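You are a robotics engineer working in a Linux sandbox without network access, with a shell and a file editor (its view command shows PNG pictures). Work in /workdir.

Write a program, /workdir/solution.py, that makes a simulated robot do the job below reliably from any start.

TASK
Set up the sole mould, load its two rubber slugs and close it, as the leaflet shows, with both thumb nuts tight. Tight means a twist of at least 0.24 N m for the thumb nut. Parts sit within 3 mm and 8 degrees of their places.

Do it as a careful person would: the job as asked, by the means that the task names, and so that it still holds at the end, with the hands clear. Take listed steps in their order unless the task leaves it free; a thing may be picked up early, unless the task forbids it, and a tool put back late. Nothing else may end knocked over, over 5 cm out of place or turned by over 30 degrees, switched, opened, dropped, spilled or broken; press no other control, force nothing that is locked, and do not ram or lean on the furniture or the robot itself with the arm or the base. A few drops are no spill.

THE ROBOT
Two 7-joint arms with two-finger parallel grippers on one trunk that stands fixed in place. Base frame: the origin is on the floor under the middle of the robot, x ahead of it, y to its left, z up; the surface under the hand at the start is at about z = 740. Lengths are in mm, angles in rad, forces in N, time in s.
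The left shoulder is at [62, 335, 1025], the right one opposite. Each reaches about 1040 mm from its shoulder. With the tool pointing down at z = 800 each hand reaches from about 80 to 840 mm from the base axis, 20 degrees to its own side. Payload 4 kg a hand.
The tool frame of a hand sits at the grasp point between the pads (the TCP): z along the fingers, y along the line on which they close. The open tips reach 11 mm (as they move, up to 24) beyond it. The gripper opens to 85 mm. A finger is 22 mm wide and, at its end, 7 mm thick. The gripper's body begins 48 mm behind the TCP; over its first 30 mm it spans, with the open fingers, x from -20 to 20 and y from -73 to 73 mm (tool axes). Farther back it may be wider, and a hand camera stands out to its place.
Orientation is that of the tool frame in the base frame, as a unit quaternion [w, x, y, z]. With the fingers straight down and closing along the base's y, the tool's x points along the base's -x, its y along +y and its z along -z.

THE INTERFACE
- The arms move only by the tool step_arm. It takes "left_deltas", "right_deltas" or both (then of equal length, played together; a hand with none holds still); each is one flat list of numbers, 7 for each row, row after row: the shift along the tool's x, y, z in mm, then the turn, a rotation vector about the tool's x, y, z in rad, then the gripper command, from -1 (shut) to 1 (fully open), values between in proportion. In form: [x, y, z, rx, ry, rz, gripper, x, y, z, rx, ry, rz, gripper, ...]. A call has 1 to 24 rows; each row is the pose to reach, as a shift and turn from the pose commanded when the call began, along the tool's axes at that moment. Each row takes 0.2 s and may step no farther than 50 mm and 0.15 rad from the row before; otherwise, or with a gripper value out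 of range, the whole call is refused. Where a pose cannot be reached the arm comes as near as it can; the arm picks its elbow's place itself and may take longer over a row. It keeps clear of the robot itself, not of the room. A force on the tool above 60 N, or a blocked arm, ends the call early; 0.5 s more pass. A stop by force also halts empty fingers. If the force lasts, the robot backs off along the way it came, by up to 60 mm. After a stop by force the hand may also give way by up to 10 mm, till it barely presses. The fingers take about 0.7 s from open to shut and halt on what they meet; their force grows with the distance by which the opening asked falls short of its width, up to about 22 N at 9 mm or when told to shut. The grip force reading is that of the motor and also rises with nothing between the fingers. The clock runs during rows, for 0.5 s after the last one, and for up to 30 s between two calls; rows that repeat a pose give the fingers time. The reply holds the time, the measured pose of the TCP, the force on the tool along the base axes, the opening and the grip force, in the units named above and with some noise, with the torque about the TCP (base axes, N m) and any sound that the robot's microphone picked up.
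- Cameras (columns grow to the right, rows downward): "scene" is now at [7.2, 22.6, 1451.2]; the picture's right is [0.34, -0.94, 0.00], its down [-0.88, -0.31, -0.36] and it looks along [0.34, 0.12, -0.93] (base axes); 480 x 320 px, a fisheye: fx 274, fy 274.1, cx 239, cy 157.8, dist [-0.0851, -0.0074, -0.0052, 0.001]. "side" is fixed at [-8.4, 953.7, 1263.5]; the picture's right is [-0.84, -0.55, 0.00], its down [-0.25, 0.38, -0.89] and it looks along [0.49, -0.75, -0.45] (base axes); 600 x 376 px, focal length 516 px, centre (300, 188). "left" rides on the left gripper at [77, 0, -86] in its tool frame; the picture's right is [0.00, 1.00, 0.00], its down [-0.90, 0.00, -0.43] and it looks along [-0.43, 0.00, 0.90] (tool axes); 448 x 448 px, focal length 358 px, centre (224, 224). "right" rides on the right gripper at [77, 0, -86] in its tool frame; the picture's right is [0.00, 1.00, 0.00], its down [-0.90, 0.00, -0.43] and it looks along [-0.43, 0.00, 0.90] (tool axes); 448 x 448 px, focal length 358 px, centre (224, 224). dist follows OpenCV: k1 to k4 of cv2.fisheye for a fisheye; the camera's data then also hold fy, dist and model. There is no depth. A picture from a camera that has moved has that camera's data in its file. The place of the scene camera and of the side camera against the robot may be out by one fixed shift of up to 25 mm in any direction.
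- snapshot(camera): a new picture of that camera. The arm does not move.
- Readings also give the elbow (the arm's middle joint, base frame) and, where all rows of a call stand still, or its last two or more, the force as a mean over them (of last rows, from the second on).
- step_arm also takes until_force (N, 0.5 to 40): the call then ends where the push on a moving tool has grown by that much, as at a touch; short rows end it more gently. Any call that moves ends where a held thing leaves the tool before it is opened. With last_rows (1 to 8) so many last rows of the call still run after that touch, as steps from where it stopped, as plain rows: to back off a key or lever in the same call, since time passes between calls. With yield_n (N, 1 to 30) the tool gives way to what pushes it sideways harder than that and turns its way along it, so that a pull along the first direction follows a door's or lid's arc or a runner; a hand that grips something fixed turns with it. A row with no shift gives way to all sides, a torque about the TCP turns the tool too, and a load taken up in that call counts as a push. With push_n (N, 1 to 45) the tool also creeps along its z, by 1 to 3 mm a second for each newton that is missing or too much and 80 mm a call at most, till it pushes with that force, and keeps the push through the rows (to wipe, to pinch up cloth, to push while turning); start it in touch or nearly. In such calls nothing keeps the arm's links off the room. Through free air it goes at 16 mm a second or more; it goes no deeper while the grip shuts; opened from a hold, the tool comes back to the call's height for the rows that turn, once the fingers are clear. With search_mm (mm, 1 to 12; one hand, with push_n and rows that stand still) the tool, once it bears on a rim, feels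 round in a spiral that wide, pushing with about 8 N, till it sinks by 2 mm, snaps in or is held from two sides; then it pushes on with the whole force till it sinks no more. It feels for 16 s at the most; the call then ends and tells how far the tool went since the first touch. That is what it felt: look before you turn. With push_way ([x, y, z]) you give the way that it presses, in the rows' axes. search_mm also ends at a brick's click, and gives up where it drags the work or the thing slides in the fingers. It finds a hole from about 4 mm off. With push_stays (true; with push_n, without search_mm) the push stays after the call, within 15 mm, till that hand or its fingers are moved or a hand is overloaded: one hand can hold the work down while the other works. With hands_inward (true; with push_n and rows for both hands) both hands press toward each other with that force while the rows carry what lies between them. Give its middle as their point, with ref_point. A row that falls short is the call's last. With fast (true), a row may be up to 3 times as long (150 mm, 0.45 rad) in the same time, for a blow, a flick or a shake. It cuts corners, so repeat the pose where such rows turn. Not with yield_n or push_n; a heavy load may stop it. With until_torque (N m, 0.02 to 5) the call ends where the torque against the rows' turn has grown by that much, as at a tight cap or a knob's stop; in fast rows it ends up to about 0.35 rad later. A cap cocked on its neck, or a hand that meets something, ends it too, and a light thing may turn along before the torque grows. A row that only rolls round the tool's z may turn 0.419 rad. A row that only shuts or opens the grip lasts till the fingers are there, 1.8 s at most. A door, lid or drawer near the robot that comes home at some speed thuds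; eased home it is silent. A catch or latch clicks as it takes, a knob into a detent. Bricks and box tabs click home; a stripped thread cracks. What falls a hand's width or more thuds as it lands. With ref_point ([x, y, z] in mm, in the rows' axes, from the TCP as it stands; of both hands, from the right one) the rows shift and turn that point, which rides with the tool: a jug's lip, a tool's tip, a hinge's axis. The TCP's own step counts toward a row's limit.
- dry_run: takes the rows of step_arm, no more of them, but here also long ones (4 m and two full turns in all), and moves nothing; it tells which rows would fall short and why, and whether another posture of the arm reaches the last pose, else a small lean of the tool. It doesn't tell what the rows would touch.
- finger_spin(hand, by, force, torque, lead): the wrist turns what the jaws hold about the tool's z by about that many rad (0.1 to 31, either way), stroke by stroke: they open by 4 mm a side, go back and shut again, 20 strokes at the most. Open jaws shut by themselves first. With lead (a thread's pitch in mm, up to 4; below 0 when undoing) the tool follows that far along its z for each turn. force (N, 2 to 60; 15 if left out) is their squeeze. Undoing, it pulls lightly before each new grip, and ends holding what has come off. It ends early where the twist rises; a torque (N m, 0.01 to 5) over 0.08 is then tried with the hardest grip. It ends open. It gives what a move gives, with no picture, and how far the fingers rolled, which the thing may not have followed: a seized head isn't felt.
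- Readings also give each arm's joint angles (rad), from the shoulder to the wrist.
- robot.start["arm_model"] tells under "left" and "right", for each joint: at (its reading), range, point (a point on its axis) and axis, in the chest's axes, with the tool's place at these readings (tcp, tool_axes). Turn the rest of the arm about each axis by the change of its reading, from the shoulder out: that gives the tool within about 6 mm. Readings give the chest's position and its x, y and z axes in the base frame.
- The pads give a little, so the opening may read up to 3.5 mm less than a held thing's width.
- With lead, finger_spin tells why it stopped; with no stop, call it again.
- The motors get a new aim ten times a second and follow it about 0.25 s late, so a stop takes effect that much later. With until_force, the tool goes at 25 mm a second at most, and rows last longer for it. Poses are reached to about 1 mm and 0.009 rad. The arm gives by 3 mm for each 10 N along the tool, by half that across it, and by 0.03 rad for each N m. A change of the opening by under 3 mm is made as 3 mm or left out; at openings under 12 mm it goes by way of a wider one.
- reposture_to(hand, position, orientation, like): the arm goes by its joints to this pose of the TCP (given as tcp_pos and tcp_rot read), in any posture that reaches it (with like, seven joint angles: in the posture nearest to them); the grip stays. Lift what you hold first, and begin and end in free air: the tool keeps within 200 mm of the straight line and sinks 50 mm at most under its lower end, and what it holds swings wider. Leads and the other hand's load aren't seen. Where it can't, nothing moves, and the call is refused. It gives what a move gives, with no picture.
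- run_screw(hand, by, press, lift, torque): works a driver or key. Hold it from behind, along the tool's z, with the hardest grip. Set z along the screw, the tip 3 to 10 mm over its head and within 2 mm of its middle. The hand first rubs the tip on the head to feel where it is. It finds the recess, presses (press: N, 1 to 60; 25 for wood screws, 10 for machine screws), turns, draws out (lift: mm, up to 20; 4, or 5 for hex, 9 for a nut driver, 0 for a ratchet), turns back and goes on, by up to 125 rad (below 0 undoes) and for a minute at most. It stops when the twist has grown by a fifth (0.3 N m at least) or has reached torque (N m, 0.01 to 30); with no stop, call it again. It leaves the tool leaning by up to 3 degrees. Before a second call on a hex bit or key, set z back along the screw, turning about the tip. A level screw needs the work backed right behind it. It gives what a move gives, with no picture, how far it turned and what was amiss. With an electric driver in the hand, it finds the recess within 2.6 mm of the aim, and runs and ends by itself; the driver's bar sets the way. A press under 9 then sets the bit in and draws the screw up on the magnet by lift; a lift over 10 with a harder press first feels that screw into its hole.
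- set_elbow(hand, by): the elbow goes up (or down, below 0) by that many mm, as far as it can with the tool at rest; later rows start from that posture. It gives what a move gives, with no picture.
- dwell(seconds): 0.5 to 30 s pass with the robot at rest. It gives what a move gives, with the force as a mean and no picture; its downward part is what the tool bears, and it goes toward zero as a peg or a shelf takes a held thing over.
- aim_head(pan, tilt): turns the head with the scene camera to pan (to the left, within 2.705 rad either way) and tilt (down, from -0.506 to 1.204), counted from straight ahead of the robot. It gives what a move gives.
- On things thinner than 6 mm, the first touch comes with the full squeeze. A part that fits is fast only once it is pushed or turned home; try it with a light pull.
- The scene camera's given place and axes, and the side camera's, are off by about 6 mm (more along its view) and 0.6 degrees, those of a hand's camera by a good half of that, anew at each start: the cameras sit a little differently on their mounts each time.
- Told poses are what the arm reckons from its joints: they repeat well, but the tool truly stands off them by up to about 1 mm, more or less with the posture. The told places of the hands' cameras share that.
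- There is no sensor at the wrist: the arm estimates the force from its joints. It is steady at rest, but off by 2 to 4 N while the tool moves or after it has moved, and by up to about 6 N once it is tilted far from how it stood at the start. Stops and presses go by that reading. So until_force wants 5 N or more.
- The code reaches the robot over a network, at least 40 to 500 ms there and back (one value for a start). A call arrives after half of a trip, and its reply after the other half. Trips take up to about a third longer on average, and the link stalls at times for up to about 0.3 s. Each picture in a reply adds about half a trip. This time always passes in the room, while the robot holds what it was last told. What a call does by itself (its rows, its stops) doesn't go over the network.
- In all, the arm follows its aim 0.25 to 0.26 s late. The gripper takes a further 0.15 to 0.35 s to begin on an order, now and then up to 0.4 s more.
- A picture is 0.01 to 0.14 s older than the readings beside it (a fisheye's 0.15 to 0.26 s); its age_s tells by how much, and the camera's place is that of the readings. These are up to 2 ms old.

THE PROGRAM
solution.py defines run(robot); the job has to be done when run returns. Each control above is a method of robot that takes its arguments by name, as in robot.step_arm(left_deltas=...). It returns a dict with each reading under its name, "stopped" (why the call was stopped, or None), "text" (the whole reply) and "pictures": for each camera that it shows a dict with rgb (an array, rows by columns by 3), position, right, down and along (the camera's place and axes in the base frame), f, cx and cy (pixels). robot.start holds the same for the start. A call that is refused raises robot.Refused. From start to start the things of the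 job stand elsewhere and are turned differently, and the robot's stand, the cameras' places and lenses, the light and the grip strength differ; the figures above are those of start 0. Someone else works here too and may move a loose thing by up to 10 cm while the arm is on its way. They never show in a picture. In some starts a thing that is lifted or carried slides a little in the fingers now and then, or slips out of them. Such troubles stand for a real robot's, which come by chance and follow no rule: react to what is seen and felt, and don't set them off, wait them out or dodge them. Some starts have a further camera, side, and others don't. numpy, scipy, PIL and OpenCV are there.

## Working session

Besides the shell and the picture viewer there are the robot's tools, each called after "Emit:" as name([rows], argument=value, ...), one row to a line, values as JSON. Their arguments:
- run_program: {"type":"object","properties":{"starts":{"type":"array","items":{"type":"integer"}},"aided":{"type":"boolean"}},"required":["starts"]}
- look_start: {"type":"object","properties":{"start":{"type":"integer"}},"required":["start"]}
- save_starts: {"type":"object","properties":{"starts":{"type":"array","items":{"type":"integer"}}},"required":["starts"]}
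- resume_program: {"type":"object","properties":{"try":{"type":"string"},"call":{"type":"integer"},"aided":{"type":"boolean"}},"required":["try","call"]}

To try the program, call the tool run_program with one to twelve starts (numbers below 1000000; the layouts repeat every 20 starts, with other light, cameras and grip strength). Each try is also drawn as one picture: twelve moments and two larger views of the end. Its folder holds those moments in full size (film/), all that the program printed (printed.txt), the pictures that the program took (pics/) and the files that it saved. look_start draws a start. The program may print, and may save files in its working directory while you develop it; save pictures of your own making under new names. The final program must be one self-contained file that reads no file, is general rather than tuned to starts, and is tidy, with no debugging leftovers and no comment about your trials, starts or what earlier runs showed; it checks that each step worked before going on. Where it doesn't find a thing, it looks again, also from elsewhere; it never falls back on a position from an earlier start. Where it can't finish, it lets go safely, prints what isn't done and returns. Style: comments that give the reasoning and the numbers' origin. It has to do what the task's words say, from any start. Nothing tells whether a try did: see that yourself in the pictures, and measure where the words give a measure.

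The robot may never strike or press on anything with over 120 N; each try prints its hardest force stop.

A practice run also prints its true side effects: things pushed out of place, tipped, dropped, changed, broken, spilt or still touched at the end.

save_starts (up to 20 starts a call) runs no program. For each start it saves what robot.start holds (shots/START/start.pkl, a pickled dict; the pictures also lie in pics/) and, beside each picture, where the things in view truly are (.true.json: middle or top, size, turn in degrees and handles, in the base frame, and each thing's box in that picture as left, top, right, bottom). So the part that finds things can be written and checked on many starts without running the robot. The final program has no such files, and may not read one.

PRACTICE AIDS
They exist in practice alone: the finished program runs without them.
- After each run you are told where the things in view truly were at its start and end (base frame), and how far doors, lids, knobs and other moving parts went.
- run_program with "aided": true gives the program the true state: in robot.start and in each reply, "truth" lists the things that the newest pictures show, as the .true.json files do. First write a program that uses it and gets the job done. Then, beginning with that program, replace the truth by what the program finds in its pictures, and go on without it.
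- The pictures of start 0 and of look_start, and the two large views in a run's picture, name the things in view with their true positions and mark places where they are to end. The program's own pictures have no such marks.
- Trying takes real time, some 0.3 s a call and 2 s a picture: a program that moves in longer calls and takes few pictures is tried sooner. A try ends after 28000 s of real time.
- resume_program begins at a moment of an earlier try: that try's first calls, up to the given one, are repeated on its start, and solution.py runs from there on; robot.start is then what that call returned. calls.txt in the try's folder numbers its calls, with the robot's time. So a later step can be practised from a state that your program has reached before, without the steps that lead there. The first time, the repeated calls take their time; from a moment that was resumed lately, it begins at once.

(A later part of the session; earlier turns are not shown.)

```bash
cd /workdir; sed -n 1725,2235p solution.py
```

```text
                plan, targets, choice = cheapest(hands, scene, [source], sites, every), sites, every
    return plan


# ----------------------------------------------------------------------------
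# The job
# ----------------------------------------------------------------------------
CLOSE = 150     # a camera this far above a part resolves 0.4 mm, and the fingertips stay clear of the studs
STAND_OFF = 40  # from here the camera has the whole of a small part in sight beyond the fingertips
HOVER = 12      # a load waits this far above its pins or holes while it is lined up
TOUCH = 7       # N; the force reading wanders by up to 4 N while the arm moves
TORQUE = 0.36   # N m; half as much again as the 0.24 asked, as the reading wanders by 0.1
PATIENCE = 16   # rounds without a further part fitted, before the job is given up
PITCH = 1.5     # of the studs' thread


class Job:
    def __init__(self, robot):
        self.robot, self.scene = robot, Scene()
        self.hands = [Hand(robot, side) for side in ("left", "right")]
        self.lost_at = {}  # for a shape, the pose from which one of its kind last went missing
        self.vain_hunts, self.hindrance = 0, None
        self.sightings = {}  # for a hand, where it last saw the base
        self.surveyed = self.audit_due = False
        self.turns = []  # for each time that a nut was turned, how tight it was found

    # ---- looking ----
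    def go(self, hand, goal):
        """Only one hand is over the table at a time."""
        relief = Relief(self.scene.things())
        for other in self.hands:
            if other is not hand:
                other.retire(relief)
        hand.travel(goal, relief)

    def look(self, hands, point, height, sides):
        """A picture of a point by the hand that is best placed for it."""
        relief = Relief(self.scene.things())
        options = [(*hand.viewpoint(point, height, relief, sides), hand) for hand in hands]
        cost, goal, hand = min(options, key=lambda option: option[0] + 1.5 * option[2].parked)
        if not np.isfinite(cost):
            raise Trouble("no camera gets to that place")
        self.go(hand, goal)
        if hand.opening < 80:
            hand.grip(85)
        return hand.view()

    def look_twice(self, point, height):
        """Two pictures from sides a right angle or more apart, which between them show heights."""
        first = self.look(self.hands, point, height, range(0, 360, 15))
        side = heading(first.tool[:3, 0])
        return [first, self.look([first.hand], point, height, (side - 110, side + 110))]

    def look_closely(self, thing):
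        return self.look_twice(thing.place, CLOSE + thing.shape.radius)

    def survey(self):
        """Picture the whole table, calibrate the hand cameras on it and find the parts."""
        scene, views = self.scene, []
        aside, scene.fixtures, scene.loose = RANDOM.uniform(-15, 15), [], []  # a second survey sees from other places
        for hand in self.hands:
            hand.read(self.robot.set_elbow(hand=hand.side, by=200))
            hand.retire(Relief([]))
        # From 330 mm up a picture spans 400 mm; the last row leans outwards to see beyond the arm's reach.
        rows = [(300, 1070, 12), (480, 1070, 12), (600, 1090, -10)]
        for hand, columns in zip(self.hands, ((200, 410, 620), (-40, -290))):
            for i, y in enumerate(columns):
                for x, z, tilt in rows[::-1] if i % 2 else rows:
                    x = min(x, 560) if y > 500 else x
                    yaw = min(0, heading((x + 77, y) - hand.shoulder[:2]) - 40)
                    self.go(hand, pose((x, y + aside, z)) @ turn(z=yaw) @ turn(y=tilt) @ DOWN @ shift(-77, 0, 86))
                    views.append(hand.view())
            own = [view for view in views if view.hand is hand]
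            hand.gains = colour_gains([view.image for view in own])
            sight_pads(hand, own)
        scene.find_fixtures(self.hands, views)
        base, *racks = [thing.place for thing in scene.fixtures[:3]]
        for hand, point in zip(self.hands[::-1], (np.mean(racks, axis=0), base - 18 * UP)):
            outward = heading(point - hand.shoulder)
            views += [self.look([hand], point, 250, [outward + side]) for side in (135, 45, -45, -135)]
        scene.sharpen(self.hands, views)
        scene.loose = scene.racked_pins()
        scene.discover(views, [shape for shape in PARTS if shape is not GUIDE_PIN])
        self.surveyed = True

    def hunt(self, shape):
        """If a part of this shape is lacking, look for it, outwards from where it was missed."""
        scene = self.scene
        known = scene.kind(shape)
        if len(known) >= sum(seat.shape is shape and seat not in scene.fitted for step in STEPS for seat in step):
            return
        last = self.lost_at.get(shape, scene.mould())
        centre = last[:2, 3] + 40 * self.vain_hunts * RANDOM.uniform(-1, 1, 2)
        spots = centre + 170 * np.array(list(itertools.product(range(-5, 6), range(-8, 9))))
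        spots = spots[scene.on_table(spots, -40)]
        for spot in sorted(spots, key=lambda spot: norm(spot - centre)):
            if Relief([scene.fixture(LEAFLET)]).under(spot) > TABLE + 60:
                continue
            with contextlib.suppress(Trouble):
                views = self.look_twice(np.r_[spot, TABLE + 15], 215 + shape.radius)
                held = last if norm(spot - centre) < 250 else None
                scene.discover(views, [shape], around(spot, 140 + shape.radius), held)
            fresh = [thing for thing in scene.kind(shape) if thing not in known]
            scene.loose = [thing for thing in scene.loose if thing not in fresh]
            for thing in fresh[:2]:
                with contextlib.suppress(Trouble):
                    views = self.look_closely(thing)
                    scene.loose.append(thing)
                    self.measure(thing, views)
                    return
        self.vain_hunts, self.audit_due, scene.missed = self.vain_hunts + 1, True, []
        raise (Trouble if self.vain_hunts < 3 else Impossible)(f"a {shape.name} is nowhere to be seen")

    def gather(self):
        """Find all that was lost, before it gets in the way, and the parts that are next."""
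        for shape in [*self.lost_at, *[seat.shape for seat in self.empty_seats()[:1]]]:
            self.hunt(shape)

    def measure(self, thing, views):
        """Find a loose thing's exact pose in close pictures. Someone may have moved it meanwhile."""
        scene, shape = self.scene, thing.shape
        others = scene.things(thing)
        scene.draw(views, others)
        found = settle(shape, views, thing.pose, others)
        if shape in PLATES and wrong_face(found, views):
            flipped = settle(shape, views, found.pose @ UPSIDE_DOWN, others)
            found = flipped if flipped.score > found.score - 0.25 else found
        T, sure = found.pose, found.score
        if not (shape is GUIDE_PIN and on_side(T)):
            # The last picture is taken from nearest the grasp, so it shares the arm's error there.
            # A metal top may mirror the dark hand from there, so only the outline counts.
            T, outline, _ = refine(shape, views[-1:], T, stiffness((2, 2, 0.15, 0.3, 0.3, 1)))
            sure = min(sure, outline)
        if sure < 0.45:
            self.miss(thing)
            raise Trouble(f"the {shape.name} is not where it was")
        thing.pose, thing.score = T, found.score

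    def miss(self, thing):
        self.scene.loose.remove(thing)
        self.scene.missed.append(thing)
        self.lost_at[thing.shape] = thing.pose

    def sight_mould(self, views):
        """The mould's axes as these pictures of one hand have them.

        The errors of arm and camera, about 1 mm, are the same for all in a
        picture and so drop out between a part and its seat. Where a load hides
        the base, the same hand's last sighting stands.
        """
        hand, base = views[-1].hand, self.scene.fixture(BASE).pose
        last, known = self.sightings.get(hand, base), stiffness((1.2, 1.2, 0.3, 0.1, 0.1, 0.25))
        T = refine(BASE, views, last, known, raised(last, base[2, 3] - last[2, 3]))[0]
        seen, distance = views[-1].match(unhidden(BASE, T, views[-1]), T[None])[:2]
        found = (seen * agreement(distance, 1.8)).sum()
        if found > 10 and found > 0.5 * seen.sum():
            last = self.sightings[hand] = pose(T[:3, 3], levelled(T)[:3, :3])
        elif seen.sum() > 60 and found < 0.3 * seen.sum():
            self.audit_due = True
            raise Trouble("the mould is not where it was")
        return last @ pose(-BASE.origin)

    def sight_load(self, hand, view, level=None):
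        """Update where the load sits in the fingers; level is the height of its middle, if that is known."""
        shape, axes = hand.load.shape, view.tool[:3, :3]
        expected = view.tool @ hand.load.pose
        if level is not None:
            expected = raised(expected, level - expected[2, 3])
        fits = []
        # Held firm, it is where it was taken. If it has slid, then only along the pads.
        for give, n in (((0.7, 0.3, 0.5, 0.4, 0.8, 1.5), 12), ((3, 0.3, 3, 0.5, 7, 1.5), 100)):
            known, seeds = stiffness(give, axes), scatter(expected, n, give, axes)
            if level is not None:
                known[2, 2], seeds[:, 2, 3] = 1 / 0.15 ** 2, level
            fits.append(refine(shape, [view], best_of(shape, [view], seeds, known, seeds[[0] * n]), known, expected))
        (firm, firm_outline, _), (slid, slid_outline, _) = fits
        T = slid if slid_outline > firm_outline + 0.1 else firm
        hand.load.pose = inv(view.tool) @ T
        view.draw(shape.solids, T, 1.0)

    # ---- handling ----
    def fetch(self, things, seats):
        """Take hold of one of the things; returns the plan for it."""
        scene, shape = self.scene, things[0].shape
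        plan = make_plan(self.hands, scene, things, seats)
        thing = plan.thing if plan else things[0]
        if plan:
            side = heading(plan.take[:3, 0])
            views = [self.look([plan.hand], thing.place, CLOSE + shape.radius, (side - 80, side + 80))]
        else:
            views = self.look_closely(thing)
            self.measure(thing, views)
            plan = make_plan(self.hands, scene, [thing], seats)
        for _ in range(4):
            if not plan:
                # A neighbour may be moved out of the way, but not from under it.
                near = [other for other in scene.loose
                        if other is not thing and other.distance(thing) < 30 and not other.bears(thing)]
                self.hindrance = min(near, key=lambda other: other.distance(thing) + 20 * RANDOM.random(), default=None)
                raise Trouble(f"no grip is free on the {shape.name}")
            hand, ready = plan.hand, backed_off(plan.take, STAND_OFF)
            distance, angle = gap(hand.pose, ready)
            if distance < 10 and angle < 12 and len(views) > 1:
                break
            hand.opening = plan.opening
            self.go(hand, ready)
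            views.append(hand.view())
            self.measure(thing, views[-3:])
            plan = make_plan(self.hands, scene, [thing], seats)
        else:
            raise Trouble(f"the {shape.name} is hard to make out")
        hand.opening = plan.opening
        hand.move(ready)
        hand.feel(plan.take, TOUCH)
        short = gap(hand.pose, plan.take)[0]
        if short < 2.5:
            hand.grip(0)
        if short >= 2.5 or abs(hand.width - plan.grip.width) > 3.5:
            thing.balked.append(plan.take)
            # Fingers that close on air may have been sent for a mere likeness; these score under 0.65.
            if hand.width < plan.grip.width / 2 and (thing.score < 0.65 or len(thing.balked) > 2):
                self.miss(thing)
            hand.grip(plan.opening)
            hand.move(ready)
            raise Trouble(f"the fingers did not get round the {shape.name}")
        # Closing has centred the part between the pads.
        held = inv(hand.pose) @ plan.lying
        hand.load, hand.span = Thing(shape, shift(y=inv(plan.grip.tool)[1, 3] - held[1, 3]) @ held), hand.width
        scene.loose.remove(thing)
        if not self.over_mould(thing.place):
            hand.move(raised(hand.aim, 20), 5)
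        elif not self.lift(hand, self.scene.mould()[2, 3] + 62 - thing.bottom):
            self.let_go(hand)
            raise Trouble(f"the {shape.name} is caught in the mould")
        return plan

    def line_up(self, plan, resting=None):
        """The tool's pose that puts the load in its place; resting is how high above that it stands on something."""
        hand, scene, shape = plan.hand, self.scene, plan.thing.shape
        view = hand.view()
        scene.draw([view], scene.things())
        self.sight_load(hand, view, None if resting is None else plan.goal[2, 3] + resting)
        goal = plan.goal
        if plan.seat:
            goal = self.sight_mould([view]) @ inv(scene.mould()) @ goal
        if plan.seat and plan.seat.hole:
            # A plate has play on its dowels, so a pin is aimed at the hole itself.
            mouth = shift(*goal[:2, 3], goal[2, 3] - shape.size[2] / 2 + plan.seat.entry)
            goal = shift(*sight_rim(view, mouth, plan.seat.hole)[:2]) @ goal
        held = view.tool @ hand.load.pose
        if not shape.repeats:  # a round thing needs no turn about its axis
            goal = pose(goal[:3, 3], spin(swing(held[:3, 2], goal[:3, 2])) @ held[:3, :3])
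        return goal @ inv(hand.load.pose)

    def deliver(self, plan):
        """Carry the load to its place, lower it until it stands there, and let go."""
        hand, shape, entry = plan.hand, plan.thing.shape, plan.seat.entry if plan.seat else 0
        self.go(hand, raised(plan.leave, entry + HOVER))
        goal, force = self.line_up(plan), TOUCH
        hand.move(raised(goal, entry + HOVER - 3))
        foot = shape.corners[shape.corners[:, 2] < 1.5 - shape.size[2] / 2]
        for attempt in range(8):
            if hand.pose[2, 3] < goal[2, 3] + entry + 3 or not hand.sink(raised(goal, entry + 3), TOUCH):
                hand.aim = hand.pose  # so the next rows make up for what joint friction has left
                hand.sink(raised(goal, -4), force, (4, entry + 4))
                if plan.seat and plan.seat.hole and 4 < hand.pose[2, 3] - goal[2, 3] < entry - 1.2:
                    hand.sink(raised(goal, -3), 2 * TOUCH, (3,))  # a pin is apt to bind just inside its hole
            short = hand.pose[2, 3] - goal[2, 3]
            # A slug has no hole, so it is in place unless the touch shows that it has slid in the fingers.
            if not plan.seat or (short < 2 and (entry or short > -1.2 or attempt)):
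                break
            # What a small part stands on tells its height, which one picture alone does not.
            stands = not shape.repeats and (-1.2 < short - entry < 2.5 or not entry)
            goal = self.line_up(plan, entry if stands else None)
            held = hand.pose @ hand.load.pose
            underside = abs(apply(held, foot * (1, 1, np.sign(held[2, 2])))[:, 2] - plan.goal[2, 3] + shape.size[2] / 2)
            # A part that is on its pins or in its hole already only has to be eased.
            engaged = underside.max() < entry - 2.5
            home = engaged and underside.max() < 3.5
            if home or not self.lift(hand, 6 if engaged else entry + 6 - underside.min()):
                break
            if shape.repeats:
                goal = self.line_up(plan)  # a long part tips in the fingers where it touches
            # Should the picture mislead, the later tries feel round its answer, by about the play in a hole.
            if attempt and entry:
                goal = shift(*circle(0.7 + 0.15 * attempt, n=8)[3 * attempt % 8]) @ goal
            if engaged:
                hand.feel(raised(goal, hand.pose[2, 3] - goal[2, 3]), 2 * TOUCH)
            else:
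                hand.move(raised(goal, entry + 6))
            force = 2 * TOUCH if engaged else TOUCH
        else:
            raise Trouble(f"the {shape.name} does not go into its place")
        return self.let_go(hand)

    def lift(self, hand, height):
        """Draw the load straight up; False if it is caught, for the base would come with it."""
        return not hand.feel(raised(hand.aim, height), 2 * TOUCH)

    def let_go(self, hand):
        thing = Thing(hand.load.shape, hand.pose @ hand.load.pose)
        self.scene.loose.append(thing)
        hand.load = None
        hand.grip(hand.width + 7.5)
        hand.move(backed_off(hand.aim, STAND_OFF), 8)
        return thing

    def sits(self, thing, seat, views):
        """Whether the pictures show the thing in the seat.

        A part on pins or in a hole is either home or far from it. A slug has
        to be seen well within the 3 mm allowed before it first counts as fitted.
        """
        scene, shape = self.scene, thing.shape
        scene.draw(views, scene.things(thing))
        goal, known = scene.mould() @ seat.pose, stiffness((3, 3, 1, 2, 2, 3))
        seeds = scatter(goal, 12, (1, 1, 0.3, 0, 0, 0.5))
        T, *ratings = refine(shape, views, best_of(shape, views, seeds, known), known, goal)
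        if score(*ratings) < 0.45:
            return False
        for view in views:
            view.draw(shape.solids, T)
        off = inv(self.sight_mould(views) @ seat.pose) @ T
        play = 3.5 if seat.entry else 3 if seat in scene.fitted else 2
        return norm(off[:2, 3]) < play and abs(off[2, 3]) < 3 and lean(off) < 5

    def book(self, thing, seat, fitted):
        scene = self.scene
        scene.fitted.pop(seat, None)
        scene.loose = [other for other in scene.loose if other is not thing]
        if fitted:
            scene.fitted[seat] = Thing(thing.shape, scene.mould() @ seat.pose)
        else:
            scene.loose.append(thing)
        return fitted

    def confirm(self, thing, seat, views):
        """Book a thing as fitted or as loose; it gets a second, closer look before it counts as loose."""
        return self.book(thing, seat, self.sits(thing, seat, views) or self.sits(thing, seat, self.look_closely(thing)))

    def audit(self):
        """Check the base, all fitted parts that can still be seen, and the seats that are next."""
        scene, base = self.scene, self.scene.fixture(BASE)
        views = self.look_twice(scene.mould()[:3, 3] + 15 * UP, 270)
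        scene.draw(views, [*scene.fitted.values(), *scene.loose, scene.fixture(LEAFLET)])
        # The lid may hide the stripe, so the outline alone has to show that the base has stayed.
        # If it is found neither there nor elsewhere, something has fallen over it.
        T, outline, _ = refine(BASE, views, base.pose, FLAT, scale=2.5)
        T = T if outline > 0.6 else (find_base(views) or base).pose
        if np.dot(gap(T, base.pose), (1, 2)) > 3:
            scene.move_mould(T)
            self.sightings = {}
        for seat in self.empty_seats():
            goal = Thing(seat.shape, scene.mould() @ seat.pose)
            thing = next((other for other in scene.loose if other.shape is seat.shape
                          and norm(other.place[:2] - goal.place[:2]) < 8), goal)
            if self.sits(thing, seat, views) and self.sits(thing, seat, self.look_closely(goal)):
                self.book(thing, seat, True)
        self.gather()  # first, for what has fallen may be hiding what is fitted
        for seat, thing in list(scene.fitted.items()):
            scene.draw(views, scene.things(thing))
            if max(shown(view, thing) for view in views) > 0.7 and not self.confirm(thing, seat, views):
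                print(f"a {thing.shape.name} has left its place")
        self.audit_due = False

    def advance(self, seats):
        """Bring one part into one of the seats, or at least a stage nearer."""
        scene, shape = self.scene, seats[0].shape
        self.gather()
        # If a core pin or a slug has been knocked out of place, the halves leave no room to put it back.
        for seat, thing in list(scene.fitted.items()):
            if shape in (CORE_PIN, SLUG) and thing.shape in ON_BACK:
                self.book(thing, seat, False)
        # Whatever keeps the fingers from a part, or lies astray on the mould, has to go first.
        astray = [thing for thing in scene.loose if self.over_mould(thing.place)]
        things = [thing for thing in scene.loose if thing is self.hindrance]
        things += sorted(astray, key=lambda thing: (any(map(thing.bears, astray)), -thing.shape.radius))
        things, self.hindrance = things[:1] or scene.kind(shape)[:len(seats)], None
        plan = self.fetch(things, seats if things[0].shape is shape else [])
        thing = self.deliver(plan)
        if plan.seat and not self.confirm(thing, plan.seat, [plan.hand.view()]):
            raise Trouble(f"the {shape.name} does not sit right")
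        self.audit_due |= bool(plan.seat) and shape is RED  # the last sight of the inside

    def over_mould(self, point, margin=0):
        return (abs(apply(inv(self.scene.mould()), point)[:2]) < BASE.size[:2] / 2 + margin).all()

    def set_down(self, hand):
        """Put a load that cannot be fitted on a free spot, as it is held."""
        load, scene = hand.load, self.scene
        thing = Thing(load.shape, hand.pose @ load.pose)
        # Reckoned 6 mm up, as the fingertips may stand out under a load that has slid.
        grip, relief = Grip(shift(z=6 * np.sign(thing.pose[2, 2])) @ inv(load.pose), hand.width), Relief(scene.things())
        options = []
        for rest in rests(load.shape)[:2]:
            for site in free_sites(self.hands, scene, thing, rest):
                costs = site.stances([hand], grip, relief)[1][0] + 9 * on_side(rest)
                options += [(cost, goal) for cost, goal in zip(costs, site.poses) if np.isfinite(cost)]
        if not options:
            raise Trouble(f"there is no room to put the {load.shape.name} down")
        goal = min(options, key=lambda option: option[0])[1]
        self.deliver(Plan(0, hand, grip, thing, thing.pose, 0, None, goal))

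    def recover(self):
        """Leave both hands empty, and note where a part fell."""
        for hand in self.hands:
            self.audit_due |= self.surveyed and self.over_mould(hand.pose[:3, 3], 40)
            if hand.load and hand.width > hand.span - 5:
                self.set_down(hand)
            if hand.load:
                self.lost_at[hand.load.shape], hand.load = hand.pose @ hand.load.pose, None

    def screw(self, seat):
        """Give the nut on a stud some two and a half turns, and tell how tight it is on its collar.

        That is 2 if it took the twist without turning, 1 if it took it after turning, else 0.
        In longer spells of turning the hand drifts off the nut's height, so each begins with a new look.
        """
        scene = self.scene
        nut, seated = scene.fitted[seat], scene.mould()[2, 3] + ON_COLLAR + NUT.size[2] / 2
        site = Site(nut, twins(NUT, nut.pose), scene.things(nut), (12,))
        plan = cheapest(self.hands, scene, [site], [site], [make_grip(NUT, 0, 0, 0, 0, 0, HOLDS[NUT][0][4], 0)])
        if not plan:
            raise Trouble("no grip is free on the thumb nut")
        hand = plan.hand
        hand.opening = plan.opening
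        self.go(hand, raised(plan.take, STAND_OFF))
        if hand.feel(pose(self.sight_nut(hand, nut) - plan.lying[:3, 3]) @ plan.take, TOUCH):
            raise Trouble("the fingers did not get round the thumb nut")
        reply = self.robot.finger_spin(hand=hand.side, by=15.0, force=15, torque=TORQUE, lead=PITCH)
        hand.read(reply)
        rolled, stopped = reply["fingers rolled"], reply["stopped"] or ""
        nut.pose = raised(nut.pose, max(-PITCH * rolled / (2 * np.pi), min(seated - nut.place[2], 0)))
        hand.grip(max(hand.width, plan.opening))
        hand.move(raised(hand.aim, STAND_OFF))
        # In a weak grip the pads slip a little short of the torque, which still leaves a fifth to spare.
        slip = re.search(r"at about ([\d.]+) N m", stopped)
        twist = TORQUE if "torque asked" in stopped else float(slip[1]) if slip else 0
        return 0 if twist < 0.8 * TORQUE or nut.place[2] > seated + 3 else 2 if rolled < 0.5 else 1

    def sight_nut(self, hand, nut):
        """Update how far down its stud a nut is, and return its place as this hand sees it."""
        view = hand.view()
        self.scene.draw([view], self.scene.things(nut))
        known = stiffness((1.5, 1.5, 3, 0.3, 0.3, 1))
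        T, *ratings = refine(NUT, [view], best_of(NUT, [view], scatter(nut.pose, 20, (1, 1, 2, 0, 0, 0)), known), known)
        if score(*ratings) < 0.45:
            raise Trouble("the thumb nut is not on its stud")
        nut.pose = raised(nut.pose, T[2, 3] - nut.place[2])
        return T[:3, 3]

    def tighten(self):
        """Turn the nuts by turns, so that the lid stays level."""
        self.turns.append(self.screw(STEPS[-1][len(self.turns) % 2]))

    def empty_seats(self):
        """Those of the first step that is not complete."""
        steps = ([seat for seat in step if seat not in self.scene.fitted] for step in STEPS)
        return next(filter(None, steps), [])

    def left_to_do(self):
        if self.empty_seats():
            return f"the {self.empty_seats()[0].shape.name} and the parts after it are not fitted"
        # Tightening one nut may slacken the other, so each has to be found tight more than once.
        tight = all(sum(turns) >= 3 and turns[-1] for turns in (self.turns[::2], self.turns[1::2]))
        return None if tight else "the thumb nuts are not tight"

    def work(self):
        """Go on step by step; after any trouble, clear the hands and look again."""
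        best, idle, upset = 0, 0, False
        while self.left_to_do() and idle < PATIENCE:
            try:
                if upset:
                    self.recover()
                upset = False
                if not self.surveyed:
                    self.survey()
                elif self.audit_due:
                    self.audit()
                elif self.empty_seats():
                    self.advance(self.empty_seats())
                else:
                    self.tighten()
            except (Trouble, self.robot.Refused) as trouble:
                print(f"{trouble}; trying again")
                upset = True
            # The nuts have 9 mm to go each, which with the checks makes eight spells of turning.
            progress = len(self.scene.fitted) + min(len(self.turns), 8)
            best, idle = max(best, progress), 0 if progress > best else idle + 1

    def finish(self):
        """Put down whatever is still held, and take both hands away."""
        for _ in range(3):
            try:
                self.recover()
                for hand in self.hands:
                    hand.retire(Relief(self.scene.things()))
                return
            except (Trouble, self.robot.Refused) as trouble:
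                print(f"{trouble}; trying again")


def run(robot):
    job = Job(robot)
    try:
        job.work()
    except Impossible as reason:
        print(f"Giving up: {reason}.")
    job.finish()
    undone = job.left_to_do()
    print(f"Not done: {undone}." if undone else "The mould is loaded and closed, and both thumb nuts are tight.")
```

Emit:
run_program(starts=[1000,1001,1002,1003,1004,1005,1006,1007,1008,1009])

```text
start 1000: the program ran to its end; ended at 1457 s after 562 calls; force stops 0; side effects: none; picture: runs/028_start1000/film.png
truly, at the start (base frame, mm): guide pin middle [575.0, 26.0, 778.0], turned -90.0 degrees; guide pin middle [575.0, -38.0, 778.0], turned -90.0 degrees; guide pin middle [575.0, -102.0, 778.0], turned -90.0 degrees; guide pin middle [575.0, -166.0, 778.0], turned -90.0 degrees; core pin middle [315.0, 152.0, 752.0], turned 12.0 degrees; core pin middle [442.0, -261.0, 752.0], turned 88.0 degrees; core pin middle [520.0, -102.0, 761.0], turned -90.0 degrees; core pin middle [503.0, -166.0, 761.0], turned 116.0 degrees; heel tread plate middle [447.0, 15.0, 754.0], turned -90.0 degrees; size insert middle [383.0, -36.0, 754.0], turned 167.0 degrees; toe tread plate middle [448.0, -153.0, 754.0], turned -90.0 degrees; rubber slug middle [325.0, 196.0, 747.0], turned -110.0 degrees; rubber slug middle [356.0, 138.0, 747.0], turned -167.0 degrees; red cavity half middle [328.0, 447.0, 762.0], turned -90.0 degrees; silver cavity half middle [412.0, 496.0, 762.0], turned -89.0 degrees; mould lid middle [525.0, 498.0, 778.0], turned -89.0 degrees
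truly, at the end (base frame, mm): guide pin middle [530.0, 294.0, 777.0], turned -100.0 degrees; guide pin middle [450.0, 146.0, 777.0], turned -96.0 degrees; guide pin middle [530.0, 146.0, 777.0], turned -83.0 degrees; guide pin middle [450.0, 294.0, 777.0], turned -135.0 degrees; core pin middle [491.0, 198.0, 776.0], turned 19.0 degrees; core pin middle [490.0, 286.0, 776.0], turned 81.0 degrees; core pin middle [490.0, 242.0, 776.0], turned -89.0 degrees; core pin middle [495.0, 155.0, 776.0], turned 112.0 degrees; heel tread plate middle [490.0, 265.0, 769.0], turned -91.0 degrees; size insert middle [489.0, 220.0, 769.0], turned -90.0 degrees; toe tread plate middle [491.0, 175.0, 769.0], turned -90.0 degrees; rubber slug middle [490.0, 263.0, 781.0], turned -115.0 degrees; rubber slug middle [490.0, 177.0, 781.0], turned -164.0 degrees; red cavity half middle [463.0, 220.0, 777.0], turned -90.0 degrees; silver cavity half middle [517.0, 219.0, 777.0], turned -90.0 degrees; mould lid middle [489.0, 220.0, 812.0], turned -90.0 degrees
The mould is loaded and closed, and both thumb nuts are tight.

start 1001: the program ran to its end; ended at 1444 s after 532 calls; force stops 0; side effects: none; picture: runs/028_start1001/film.png
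truly, at the start (base frame, mm): guide pin middle [575.0, 76.0, 778.0], turned -90.0 degrees; guide pin middle [575.0, 12.0, 778.0], turned -90.0 degrees; guide pin middle [575.0, -52.0, 778.0], turned -90.0 degrees; guide pin middle [575.0, -116.0, 778.0], turned -90.0 degrees; core pin middle [302.0, 72.0, 761.0], turned -88.0 degrees; core pin middle [759.0, 0.0, 752.0], turned 171.0 degrees; core pin middle [520.0, -52.0, 761.0], turned -90.0 degrees; core pin middle [520.0, -116.0, 761.0], turned -90.0 degrees; heel tread plate middle [364.0, 62.0, 754.0], turned 12.0 degrees; size insert middle [460.0, 35.0, 754.0], turned 30.0 degrees; toe tread plate middle [448.0, -103.0, 754.0], turned -90.0 degrees; rubber slug middle [602.0, 210.0, 747.0], turned -8.0 degrees; rubber slug middle [372.0, 197.0, 747.0], turned -1.0 degrees; red cavity half middle [367.0, 604.0, 762.0], turned 97.0 degrees; silver cavity half middle [445.0, 557.0, 762.0], turned -91.0 degrees; mould lid middle [558.0, 555.0, 778.0], turned -91.0 degrees
truly, at the end (base frame, mm): guide pin middle [530.0, 196.0, 777.0], turned -94.0 degrees; guide pin middle [530.0, 344.0, 777.0], turned -101.0 degrees; guide pin middle [450.0, 196.0, 777.0], turned -85.0 degrees; guide pin middle [450.0, 344.0, 777.0], turned -88.0 degrees; core pin middle [495.0, 206.0, 776.0], turned -94.0 degrees; heel tread plate middle [489.0, 316.0, 769.0], turned -90.0 degrees; size insert middle [489.0, 270.0, 769.0], turned -90.0 degrees; toe tread plate middle [490.0, 225.0, 769.0], turned -90.0 degrees; rubber slug middle [490.0, 316.0, 781.0], turned -9.0 degrees; rubber slug middle [490.0, 227.0, 781.0], turned -1.0 degrees; red cavity half middle [463.0, 271.0, 777.0], turned -90.0 degrees; silver cavity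 half middle [517.0, 270.0, 777.0], turned -90.0 degrees; mould lid middle [489.0, 270.0, 812.0], turned -90.0 degrees; clamp collar middle [489.0, 376.0, 803.0], turned 92.0 degrees; clamp collar middle [490.0, 165.0, 803.0], turned 132.0 degrees; thumb nut middle [490.0, 164.0, 816.0], turned -123.0 degrees
The mould is loaded and closed, and both thumb nuts are tight.

start 1002: the program ran to its end; ended at 1603 s after 564 calls; force stops 0; side effects: none; picture: runs/028_start1002/film.png
truly, at the start (base frame, mm): guide pin middle [525.0, 26.0, 778.0], turned -90.0 degrees; guide pin middle [525.0, -38.0, 778.0], turned -90.0 degrees; guide pin middle [525.0, -102.0, 778.0], turned -90.0 degrees; guide pin middle [525.0, -166.0, 778.0], turned -90.0 degrees; core pin middle [534.0, 150.0, 752.0], turned -76.0 degrees; core pin middle [227.0, 29.0, 752.0], turned 92.0 degrees; core pin middle [470.0, -102.0, 761.0], turned -90.0 degrees; core pin middle [470.0, -166.0, 761.0], turned -90.0 degrees; heel tread plate middle [397.0, 15.0, 754.0], turned -90.0 degrees; size insert middle [398.0, -67.0, 754.0], turned -90.0 degrees; toe tread plate middle [398.0, -153.0, 754.0], turned -90.0 degrees; rubber slug middle [261.0, 223.0, 747.0], turned -23.0 degrees; rubber slug middle [311.0, 180.0, 747.0], turned -85.0 degrees; red cavity half middle [274.0, 406.0, 762.0], turned -100.0 degrees; silver cavity half middle [362.0, 512.0, 762.0], turned -92.0 degrees; mould lid middle [494.0, 586.0, 777.0], turned -87.0 degrees
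truly, at the end (base frame, mm): guide pin middle [400.0, 146.0, 777.0], turned -109.0 degrees; guide pin middle [480.0, 146.0, 777.0], turned -86.0 degrees; guide pin middle [480.0, 294.0, 777.0], turned -102.0 degrees; guide pin middle [400.0, 294.0, 777.0], turned -81.0 degrees; core pin middle [440.0, 198.0, 776.0], turned -70.0 degrees; core pin middle [440.0, 286.0, 776.0], turned 99.0 degrees; heel tread plate middle [439.0, 265.0, 769.0], turned -90.0 degrees; size insert middle [439.0, 220.0, 769.0], turned -90.0 degrees; toe tread plate middle [441.0, 174.0, 769.0], turned -90.0 degrees; rubber slug middle [440.0, 264.0, 781.0], turned -49.0 degrees; rubber slug middle [440.0, 177.0, 781.0], turned -82.0 degrees; red cavity half middle [413.0, 221.0, 777.0], turned -90.0 degrees; silver cavity half middle [467.0, 219.0, 777.0], turned -90.0 degrees; mould lid middle [440.0, 220.0, 812.0], turned -90.0 degrees; clamp collar middle [439.0, 114.0, 803.0], turned 95.0 degrees; thumb nut middle [440.0, 326.0, 816.0], turned 14.0 degrees
The mould is loaded and closed, and both thumb nuts are tight.

start 1003: the program ran to its end; ended at 1568 s after 579 calls; force stops 0; side effects: none; picture: runs/028_start1003/film.png
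truly, at the start (base frame, mm): guide pin middle [575.0, -124.0, 778.0], turned -90.0 degrees; guide pin middle [575.0, -188.0, 778.0], turned -90.0 degrees; guide pin middle [575.0, -252.0, 778.0], turned -90.0 degrees; guide pin middle [575.0, -316.0, 778.0], turned -90.0 degrees; core pin middle [588.0, 36.0, 752.0], turned -86.0 degrees; core pin middle [520.0, -379.0, 752.0], turned -150.0 degrees; core pin middle [499.0, -291.0, 761.0], turned -47.0 degrees; core pin middle [520.0, -316.0, 761.0], turned -90.0 degrees; heel tread plate middle [447.0, -135.0, 754.0], turned -90.0 degrees; size insert middle [448.0, -217.0, 754.0], turned -90.0 degrees; toe tread plate middle [448.0, -303.0, 754.0], turned -90.0 degrees; rubber slug middle [588.0, -23.0, 747.0], turned -168.0 degrees; rubber slug middle [328.0, -271.0, 756.0], turned -23.0 degrees; red cavity half middle [324.0, 357.0, 762.0], turned -91.0 degrees; silver cavity half middle [409.0, 355.0, 762.0], turned -91.0 degrees; mould lid middle [556.0, 430.0, 777.0], turned -116.0 degrees
truly, at the end (base frame, mm): guide pin middle [450.0, 144.0, 777.0], turned -97.0 degrees; guide pin middle [450.0, -4.0, 777.0], turned -101.0 degrees; guide pin middle [530.0, 144.0, 777.0], turned -87.0 degrees; guide pin middle [530.0, -4.0, 777.0], turned -99.0 degrees; core pin middle [490.0, 92.0, 776.0], turned -81.0 degrees; core pin middle [490.0, 49.0, 776.0], turned -49.0 degrees; heel tread plate middle [490.0, 115.0, 769.0], turned -90.0 degrees; size insert middle [490.0, 70.0, 769.0], turned -90.0 degrees; toe tread plate middle [491.0, 25.0, 769.0], turned -90.0 degrees; rubber slug middle [491.0, 113.0, 781.0], turned 155.0 degrees; rubber slug middle [490.0, 27.0, 781.0], turned -26.0 degrees;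 red cavity half middle [463.0, 69.0, 777.0], turned -90.0 degrees; silver cavity half middle [516.0, 70.0, 777.0], turned -91.0 degrees; mould lid middle [491.0, 70.0, 812.0], turned -90.0 degrees; clamp collar middle [490.0, 177.0, 803.0], turned -102.0 degrees; clamp collar middle [489.0, -36.0, 803.0], turned 178.0 degrees
the toe plate is not where it was; trying again
The mould is loaded and closed, and both thumb nuts are tight.

start 1004: the program ran to its end; ended at 1541 s after 549 calls; force stops 0; side effects: none; picture: runs/028_start1004/film.png
truly, at the start (base frame, mm): guide pin middle [575.0, -74.0, 778.0], turned -90.0 degrees; guide pin middle [575.0, -138.0, 778.0], turned -90.0 degrees; guide pin middle [575.0, -202.0, 778.0], turned -90.0 degrees; guide pin middle [575.0, -266.0, 778.0], turned -90.0 degrees; core pin middle [761.0, -279.0, 752.0], turned -151.0 degrees; core pin middle [376.0, -287.0, 761.0], turned -96.0 degrees; core pin middle [540.0, -202.0, 761.0], turned -94.0 degrees; core pin middle [520.0, -266.0, 761.0], turned -90.0 degrees; heel tread plate middle [345.0, 168.0, 745.0], turned -76.0 degrees; size insert middle [435.0, -108.0, 754.0], turned 47.0 degrees; toe tread plate middle [448.0, -253.0, 754.0], turned -90.0 degrees; rubber slug middle [291.0, 52.0, 747.0], turned 130.0 degrees; rubber slug middle [360.0, -217.0, 756.0], turned -150.0 degrees; red cavity half middle [352.0, 484.0, 762.0], turned -91.0 degrees; silver cavity half middle [430.0, 396.0, 762.0], turned -89.0 degrees; mould lid middle [542.0, 399.0, 778.0], turned -89.0 degrees
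truly, at the end (base frame, mm): guide pin middle [450.0, 46.0, 777.0], turned -98.0 degrees; guide pin middle [450.0, 194.0, 777.0], turned -81.0 degrees; guide pin middle [530.0, 194.0, 777.0], turned -95.0 degrees; guide pin middle [530.0, 46.0, 777.0], turned -98.0 degrees; core pin middle [490.0, 187.0, 776.0], turned -157.0 degrees; heel tread plate middle [490.0, 165.0, 769.0], turned -89.0 degrees; size insert middle [490.0, 121.0, 769.0], turned -90.0 degrees; toe tread plate middle [491.0, 75.0, 769.0], turned -90.0 degrees; rubber slug middle [490.0, 76.0, 781.0], turned 157.0 degrees; rubber slug middle [490.0, 163.0, 781.0], turned -154.0 degrees; red cavity half middle [463.0, 120.0, 777.0], turned -90.0 degrees; silver cavity half middle [517.0, 119.0, 777.0], turned -90.0 degrees; mould lid middle [490.0, 120.0, 812.0], turned -90.0 degrees; clamp collar middle [489.0, 14.0, 803.0], turned -169.0 degrees; clamp collar middle [490.0, 227.0, 803.0], turned -152.0 degrees; thumb nut middle [490.0, 14.0, 816.0], turned 47.0 degrees
The mould is loaded and closed, and both thumb nuts are tight.

start 1005: the program ran to its end; ended at 2215 s after 744 calls; force stops 0; side effects: none; picture: runs/028_start1005/film.png
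truly, at the start (base frame, mm): guide pin middle [525.0, -124.0, 778.0], turned -90.0 degrees; guide pin middle [525.0, -188.0, 778.0], turned -90.0 degrees; guide pin middle [525.0, -252.0, 778.0], turned -90.0 degrees; guide pin middle [525.0, -316.0, 778.0], turned -90.0 degrees; core pin middle [540.0, -26.0, 752.0], turned -114.0 degrees; core pin middle [275.0, -182.0, 761.0], turned 170.0 degrees; core pin middle [490.0, -303.0, 761.0], turned 34.0 degrees; core pin middle [451.0, -321.0, 761.0], turned 167.0 degrees; heel tread plate middle [297.0, 158.0, 745.0], turned 47.0 degrees; size insert middle [398.0, -217.0, 754.0], turned -90.0 degrees; toe tread plate middle [371.0, -296.0, 754.0], turned -33.0 degrees; rubber slug middle [257.0, -265.0, 756.0], turned 53.0 degrees; rubber slug middle [534.0, 70.0, 747.0], turned -1.0 degrees; red cavity half middle [273.0, 317.0, 762.0], turned 80.0 degrees; silver cavity half middle [375.0, 360.0, 762.0], turned -90.0 degrees; mould lid middle [488.0, 360.0, 778.0], turned -90.0 degrees
truly, at the end (base frame, mm): guide pin middle [480.0, -4.0, 777.0], turned -79.0 degrees; guide pin middle [400.0, 144.0, 777.0], turned -78.0 degrees; guide pin middle [480.0, 144.0, 777.0], turned -88.0 degrees; guide pin middle [400.0, -4.0, 777.0], turned -81.0 degrees; core pin middle [440.0, 92.0, 776.0], turned -117.0 degrees; core pin middle [440.0, 136.0, 776.0], turned 168.0 degrees; core pin middle [446.0, 5.0, 776.0], turned -150.0 degrees; core pin middle [440.0, 49.0, 776.0], turned 173.0 degrees; heel tread plate middle [440.0, 116.0, 769.0], turned -90.0 degrees; size insert middle [439.0, 70.0, 769.0], turned -90.0 degrees; toe tread plate middle [441.0, 25.0, 769.0], turned -90.0 degrees; rubber slug middle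 [439.0, 26.0, 781.0], turned 43.0 degrees; rubber slug middle [440.0, 114.0, 781.0], turned -42.0 degrees; red cavity half middle [413.0, 70.0, 777.0], turned -90.0 degrees; silver cavity half middle [467.0, 70.0, 777.0], turned -90.0 degrees; mould lid middle [440.0, 70.0, 812.0], turned -90.0 degrees
the size insert left the fingers; trying again
the core pin left the fingers; trying again
the core pin left the fingers; trying again
The mould is loaded and closed, and both thumb nuts are tight.

start 1006: the program ran to its end; ended at 2062 s after 622 calls; force stops 0; side effects: none; picture: runs/028_start1006/film.png
truly, at the start (base frame, mm): guide pin middle [575.0, 76.0, 778.0], turned -90.0 degrees; guide pin middle [575.0, 12.0, 778.0], turned -90.0 degrees; guide pin middle [575.0, -52.0, 778.0], turned -90.0 degrees; guide pin middle [575.0, -116.0, 778.0], turned -90.0 degrees; core pin middle [362.0, -18.0, 761.0], turned -16.0 degrees; core pin middle [697.0, -207.0, 752.0], turned -120.0 degrees; core pin middle [520.0, -52.0, 761.0], turned -90.0 degrees; core pin middle [520.0, -116.0, 761.0], turned -90.0 degrees; heel tread plate middle [725.0, -95.0, 745.0], turned -95.0 degrees; size insert middle [468.0, -20.0, 754.0], turned -66.0 degrees; toe tread plate middle [448.0, -103.0, 754.0], turned -90.0 degrees; rubber slug middle [351.0, 297.0, 747.0], turned -46.0 degrees; rubber slug middle [478.0, -208.0, 747.0], turned -43.0 degrees; red cavity half middle [356.0, 539.0, 762.0], turned -87.0 degrees; silver cavity half middle [439.0, 559.0, 762.0], turned -86.0 degrees; mould lid middle [590.0, 611.0, 776.0], turned 90.0 degrees
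truly, at the end (base frame, mm): guide pin middle [530.0, 196.0, 777.0], turned -90.0 degrees; guide pin middle [450.0, 344.0, 777.0], turned -90.0 degrees; guide pin middle [530.0, 344.0, 777.0], turned -101.0 degrees; guide pin middle [450.0, 196.0, 777.0], turned -75.0 degrees; core pin middle [490.0, 293.0, 776.0], turned -18.0 degrees; heel tread plate middle [489.0, 316.0, 769.0], turned -90.0 degrees; size insert middle [490.0, 270.0, 769.0], turned -90.0 degrees; toe tread plate middle [490.0, 225.0, 769.0], turned -90.0 degrees; rubber slug middle [490.0, 227.0, 781.0], turned -35.0 degrees; rubber slug middle [490.0, 314.0, 781.0], turned -49.0 degrees; red cavity half middle [464.0, 270.0, 777.0], turned -90.0 degrees; silver cavity half middle [517.0, 270.0, 777.0], turned -90.0 degrees; mould lid middle [491.0, 270.0, 812.0], turned 90.0 degrees; clamp collar middle [489.0, 376.0, 803.0], turned -154.0 degrees; clamp collar middle [489.0, 164.0, 803.0], turned 158.0 degrees; thumb nut middle [490.0, 376.0, 816.0], turned 85.0 degrees
the size insert is not where it was; trying again
The mould is loaded and closed, and both thumb nuts are tight.

start 1007: the program ran to its end; ended at 1694 s after 679 calls; force stops 0; side effects: none; picture: runs/028_start1007/film.png
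truly, at the start (base frame, mm): guide pin middle [625.0, -24.0, 778.0], turned -90.0 degrees; guide pin middle [625.0, -88.0, 778.0], turned -90.0 degrees; guide pin middle [625.0, -152.0, 778.0], turned -90.0 degrees; guide pin middle [625.0, -216.0, 778.0], turned -90.0 degrees; core pin middle [651.0, 167.0, 752.0], turned -38.0 degrees; core pin middle [438.0, 123.0, 752.0], turned 150.0 degrees; core pin middle [570.0, -152.0, 761.0], turned -90.0 degrees; core pin middle [570.0, -216.0, 761.0], turned -90.0 degrees; heel tread plate middle [415.0, -81.0, 754.0], turned 111.0 degrees; size insert middle [521.0, -128.0, 754.0], turned -117.0 degrees; toe tread plate middle [498.0, -203.0, 754.0], turned -90.0 degrees; rubber slug middle [424.0, -244.0, 756.0], turned -127.0 degrees; rubber slug middle [764.0, -210.0, 747.0], turned -37.0 degrees; red cavity half middle [345.0, 533.0, 761.0], turned -87.0 degrees; silver cavity half middle [468.0, 489.0, 762.0], turned 84.0 degrees; mould lid middle [648.0, 503.0, 775.0], turned -2.0 degrees
truly, at the end (base frame, mm): guide pin middle [500.0, 244.0, 777.0], turned -100.0 degrees; guide pin middle [500.0, 96.0, 777.0], turned -85.0 degrees; guide pin middle [580.0, 96.0, 777.0], turned -93.0 degrees; guide pin middle [580.0, 244.0, 777.0], turned -90.0 degrees; core pin middle [540.0, 192.0, 776.0], turned -38.0 degrees; core pin middle [545.0, 105.0, 776.0], turned 151.0 degrees; core pin middle [540.0, 237.0, 776.0], turned -107.0 degrees; core pin middle [540.0, 149.0, 776.0], turned -93.0 degrees; heel tread plate middle [540.0, 215.0, 769.0], turned -90.0 degrees; size insert middle [540.0, 170.0, 769.0], turned -90.0 degrees; toe tread plate middle [540.0, 125.0, 769.0], turned -90.0 degrees; rubber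 slug middle [540.0, 127.0, 781.0], turned -114.0 degrees; rubber slug middle [541.0, 213.0, 781.0], turned -23.0 degrees; red cavity half middle [513.0, 171.0, 777.0], turned -90.0 degrees; silver cavity half middle [567.0, 170.0, 777.0], turned -90.0 degrees; mould lid middle [540.0, 169.0, 812.0], turned -90.0 degrees
the size insert is not where it was; trying again
the thumb nut left the fingers; trying again
the thumb nut left the fingers; trying again
The mould is loaded and closed, and both thumb nuts are tight.

start 1008: the program ran to its end; ended at 2207 s after 673 calls; force stops 0; side effects: none; picture: runs/028_start1008/film.png
truly, at the start (base frame, mm): guide pin middle [525.0, -74.0, 778.0], turned -90.0 degrees; guide pin middle [525.0, -138.0, 778.0], turned -90.0 degrees; guide pin middle [525.0, -202.0, 778.0], turned -90.0 degrees; guide pin middle [525.0, -266.0, 778.0], turned -90.0 degrees; core pin middle [297.0, 172.0, 752.0], turned 33.0 degrees; core pin middle [579.0, -296.0, 752.0], turned 29.0 degrees; core pin middle [470.0, -202.0, 761.0], turned -90.0 degrees; core pin middle [470.0, -266.0, 761.0], turned -90.0 degrees; heel tread plate middle [299.0, 65.0, 745.0], turned -152.0 degrees; size insert middle [372.0, -198.0, 754.0], turned -107.0 degrees; toe tread plate middle [411.0, -288.0, 754.0], turned -72.0 degrees; rubber slug middle [317.0, 220.0, 747.0], turned 65.0 degrees; rubber slug middle [239.0, -8.0, 747.0], turned -60.0 degrees; red cavity half middle [278.0, 400.0, 762.0], turned -92.0 degrees; silver cavity half middle [363.0, 397.0, 762.0], turned -92.0 degrees; mould lid middle [476.0, 394.0, 778.0], turned -92.0 degrees
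truly, at the end (base frame, mm): guide pin middle [480.0, 46.0, 777.0], turned -95.0 degrees; guide pin middle [400.0, 194.0, 777.0], turned -101.0 degrees; guide pin middle [400.0, 46.0, 777.0], turned -96.0 degrees; guide pin middle [480.0, 194.0, 777.0], turned -82.0 degrees; core pin middle [441.0, 142.0, 776.0], turned 32.0 degrees; core pin middle [445.0, 55.0, 776.0], turned -85.0 degrees; heel tread plate middle [440.0, 166.0, 769.0], turned -90.0 degrees; size insert middle [440.0, 120.0, 769.0], turned -90.0 degrees; toe tread plate middle [440.0, 75.0, 769.0], turned -90.0 degrees; rubber slug middle [440.0, 164.0, 781.0], turned 60.0 degrees; rubber slug middle [440.0, 76.0, 781.0], turned -64.0 degrees; red cavity half middle [413.0, 120.0, 777.0], turned -90.0 degrees; silver cavity half middle [467.0, 120.0, 777.0], turned -90.0 degrees; mould lid middle [439.0, 121.0, 812.0], turned -90.0 degrees; clamp collar middle [440.0, 226.0, 803.0], turned -161.0 degrees; clamp collar middle [440.0, 14.0, 803.0], turned -133.0 degrees
the heel plate is not where it was; trying again
the toe plate left the fingers; trying again
the collar left the fingers; trying again
The mould is loaded and closed, and both thumb nuts are tight.

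start 1009: the program ran to its end; ended at 1947 s after 665 calls; force stops 0; side effects: none; picture: runs/028_start1009/film.png
truly, at the start (base frame, mm): guide pin middle [575.0, 26.0, 778.0], turned -90.0 degrees; guide pin middle [575.0, -38.0, 778.0], turned -90.0 degrees; guide pin middle [575.0, -102.0, 778.0], turned -90.0 degrees; guide pin middle [575.0, -166.0, 778.0], turned -90.0 degrees; core pin middle [599.0, 188.0, 752.0], turned -10.0 degrees; core pin middle [569.0, 78.0, 745.0], turned 0.0 degrees; core pin middle [520.0, -102.0, 761.0], turned -90.0 degrees; core pin middle [520.0, -166.0, 761.0], turned -90.0 degrees; heel tread plate middle [312.0, 64.0, 754.0], turned -114.0 degrees; size insert middle [461.0, -89.0, 754.0], turned -76.0 degrees; toe tread plate middle [448.0, -153.0, 754.0], turned -90.0 degrees; rubber slug middle [625.0, 127.0, 747.0], turned 83.0 degrees; rubber slug middle [354.0, 157.0, 747.0], turned 171.0 degrees; red cavity half middle [324.0, 413.0, 762.0], turned 81.0 degrees; silver cavity half middle [425.0, 510.0, 762.0], turned -90.0 degrees; mould lid middle [536.0, 590.0, 777.0], turned -80.0 degrees
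truly, at the end (base frame, mm): guide pin middle [450.0, 146.0, 777.0], turned -83.0 degrees; guide pin middle [530.0, 146.0, 777.0], turned -90.0 degrees; guide pin middle [530.0, 294.0, 777.0], turned -99.0 degrees; guide pin middle [450.0, 294.0, 777.0], turned -115.0 degrees; core pin middle [490.0, 242.0, 776.0], turned -17.0 degrees; core pin middle [489.0, 286.0, 776.0], turned 141.0 degrees; core pin middle [490.0, 200.0, 776.0], turned -94.0 degrees; core pin middle [495.0, 155.0, 776.0], turned -78.0 degrees; heel tread plate middle [489.0, 265.0, 769.0], turned -90.0 degrees; size insert middle [490.0, 220.0, 769.0], turned -90.0 degrees; toe tread plate middle [490.0, 175.0, 769.0], turned -90.0 degrees; rubber slug middle [490.0, 263.0, 781.0], turned 105.0 degrees; rubber slug middle [490.0, 177.0, 781.0], turned 174.0 degrees; red cavity half middle [463.0, 220.0, 777.0], turned -90.0 degrees; silver cavity half middle [517.0, 220.0, 777.0], turned -90.0 degrees; mould lid middle [490.0, 220.0, 812.0], turned -90.0 degrees
the core pin left the fingers; trying again
the right arm does not get to its pose; trying again
the right arm does not get to its pose; trying again
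the right arm does not get to its pose; trying again
the right arm does not get to its pose; trying again
the right arm does not get to its pose; trying again
the right arm does not get to its pose; trying again
the thumb nut is not where it was; trying again
The mould is loaded and closed, and both thumb nuts are tight.
```

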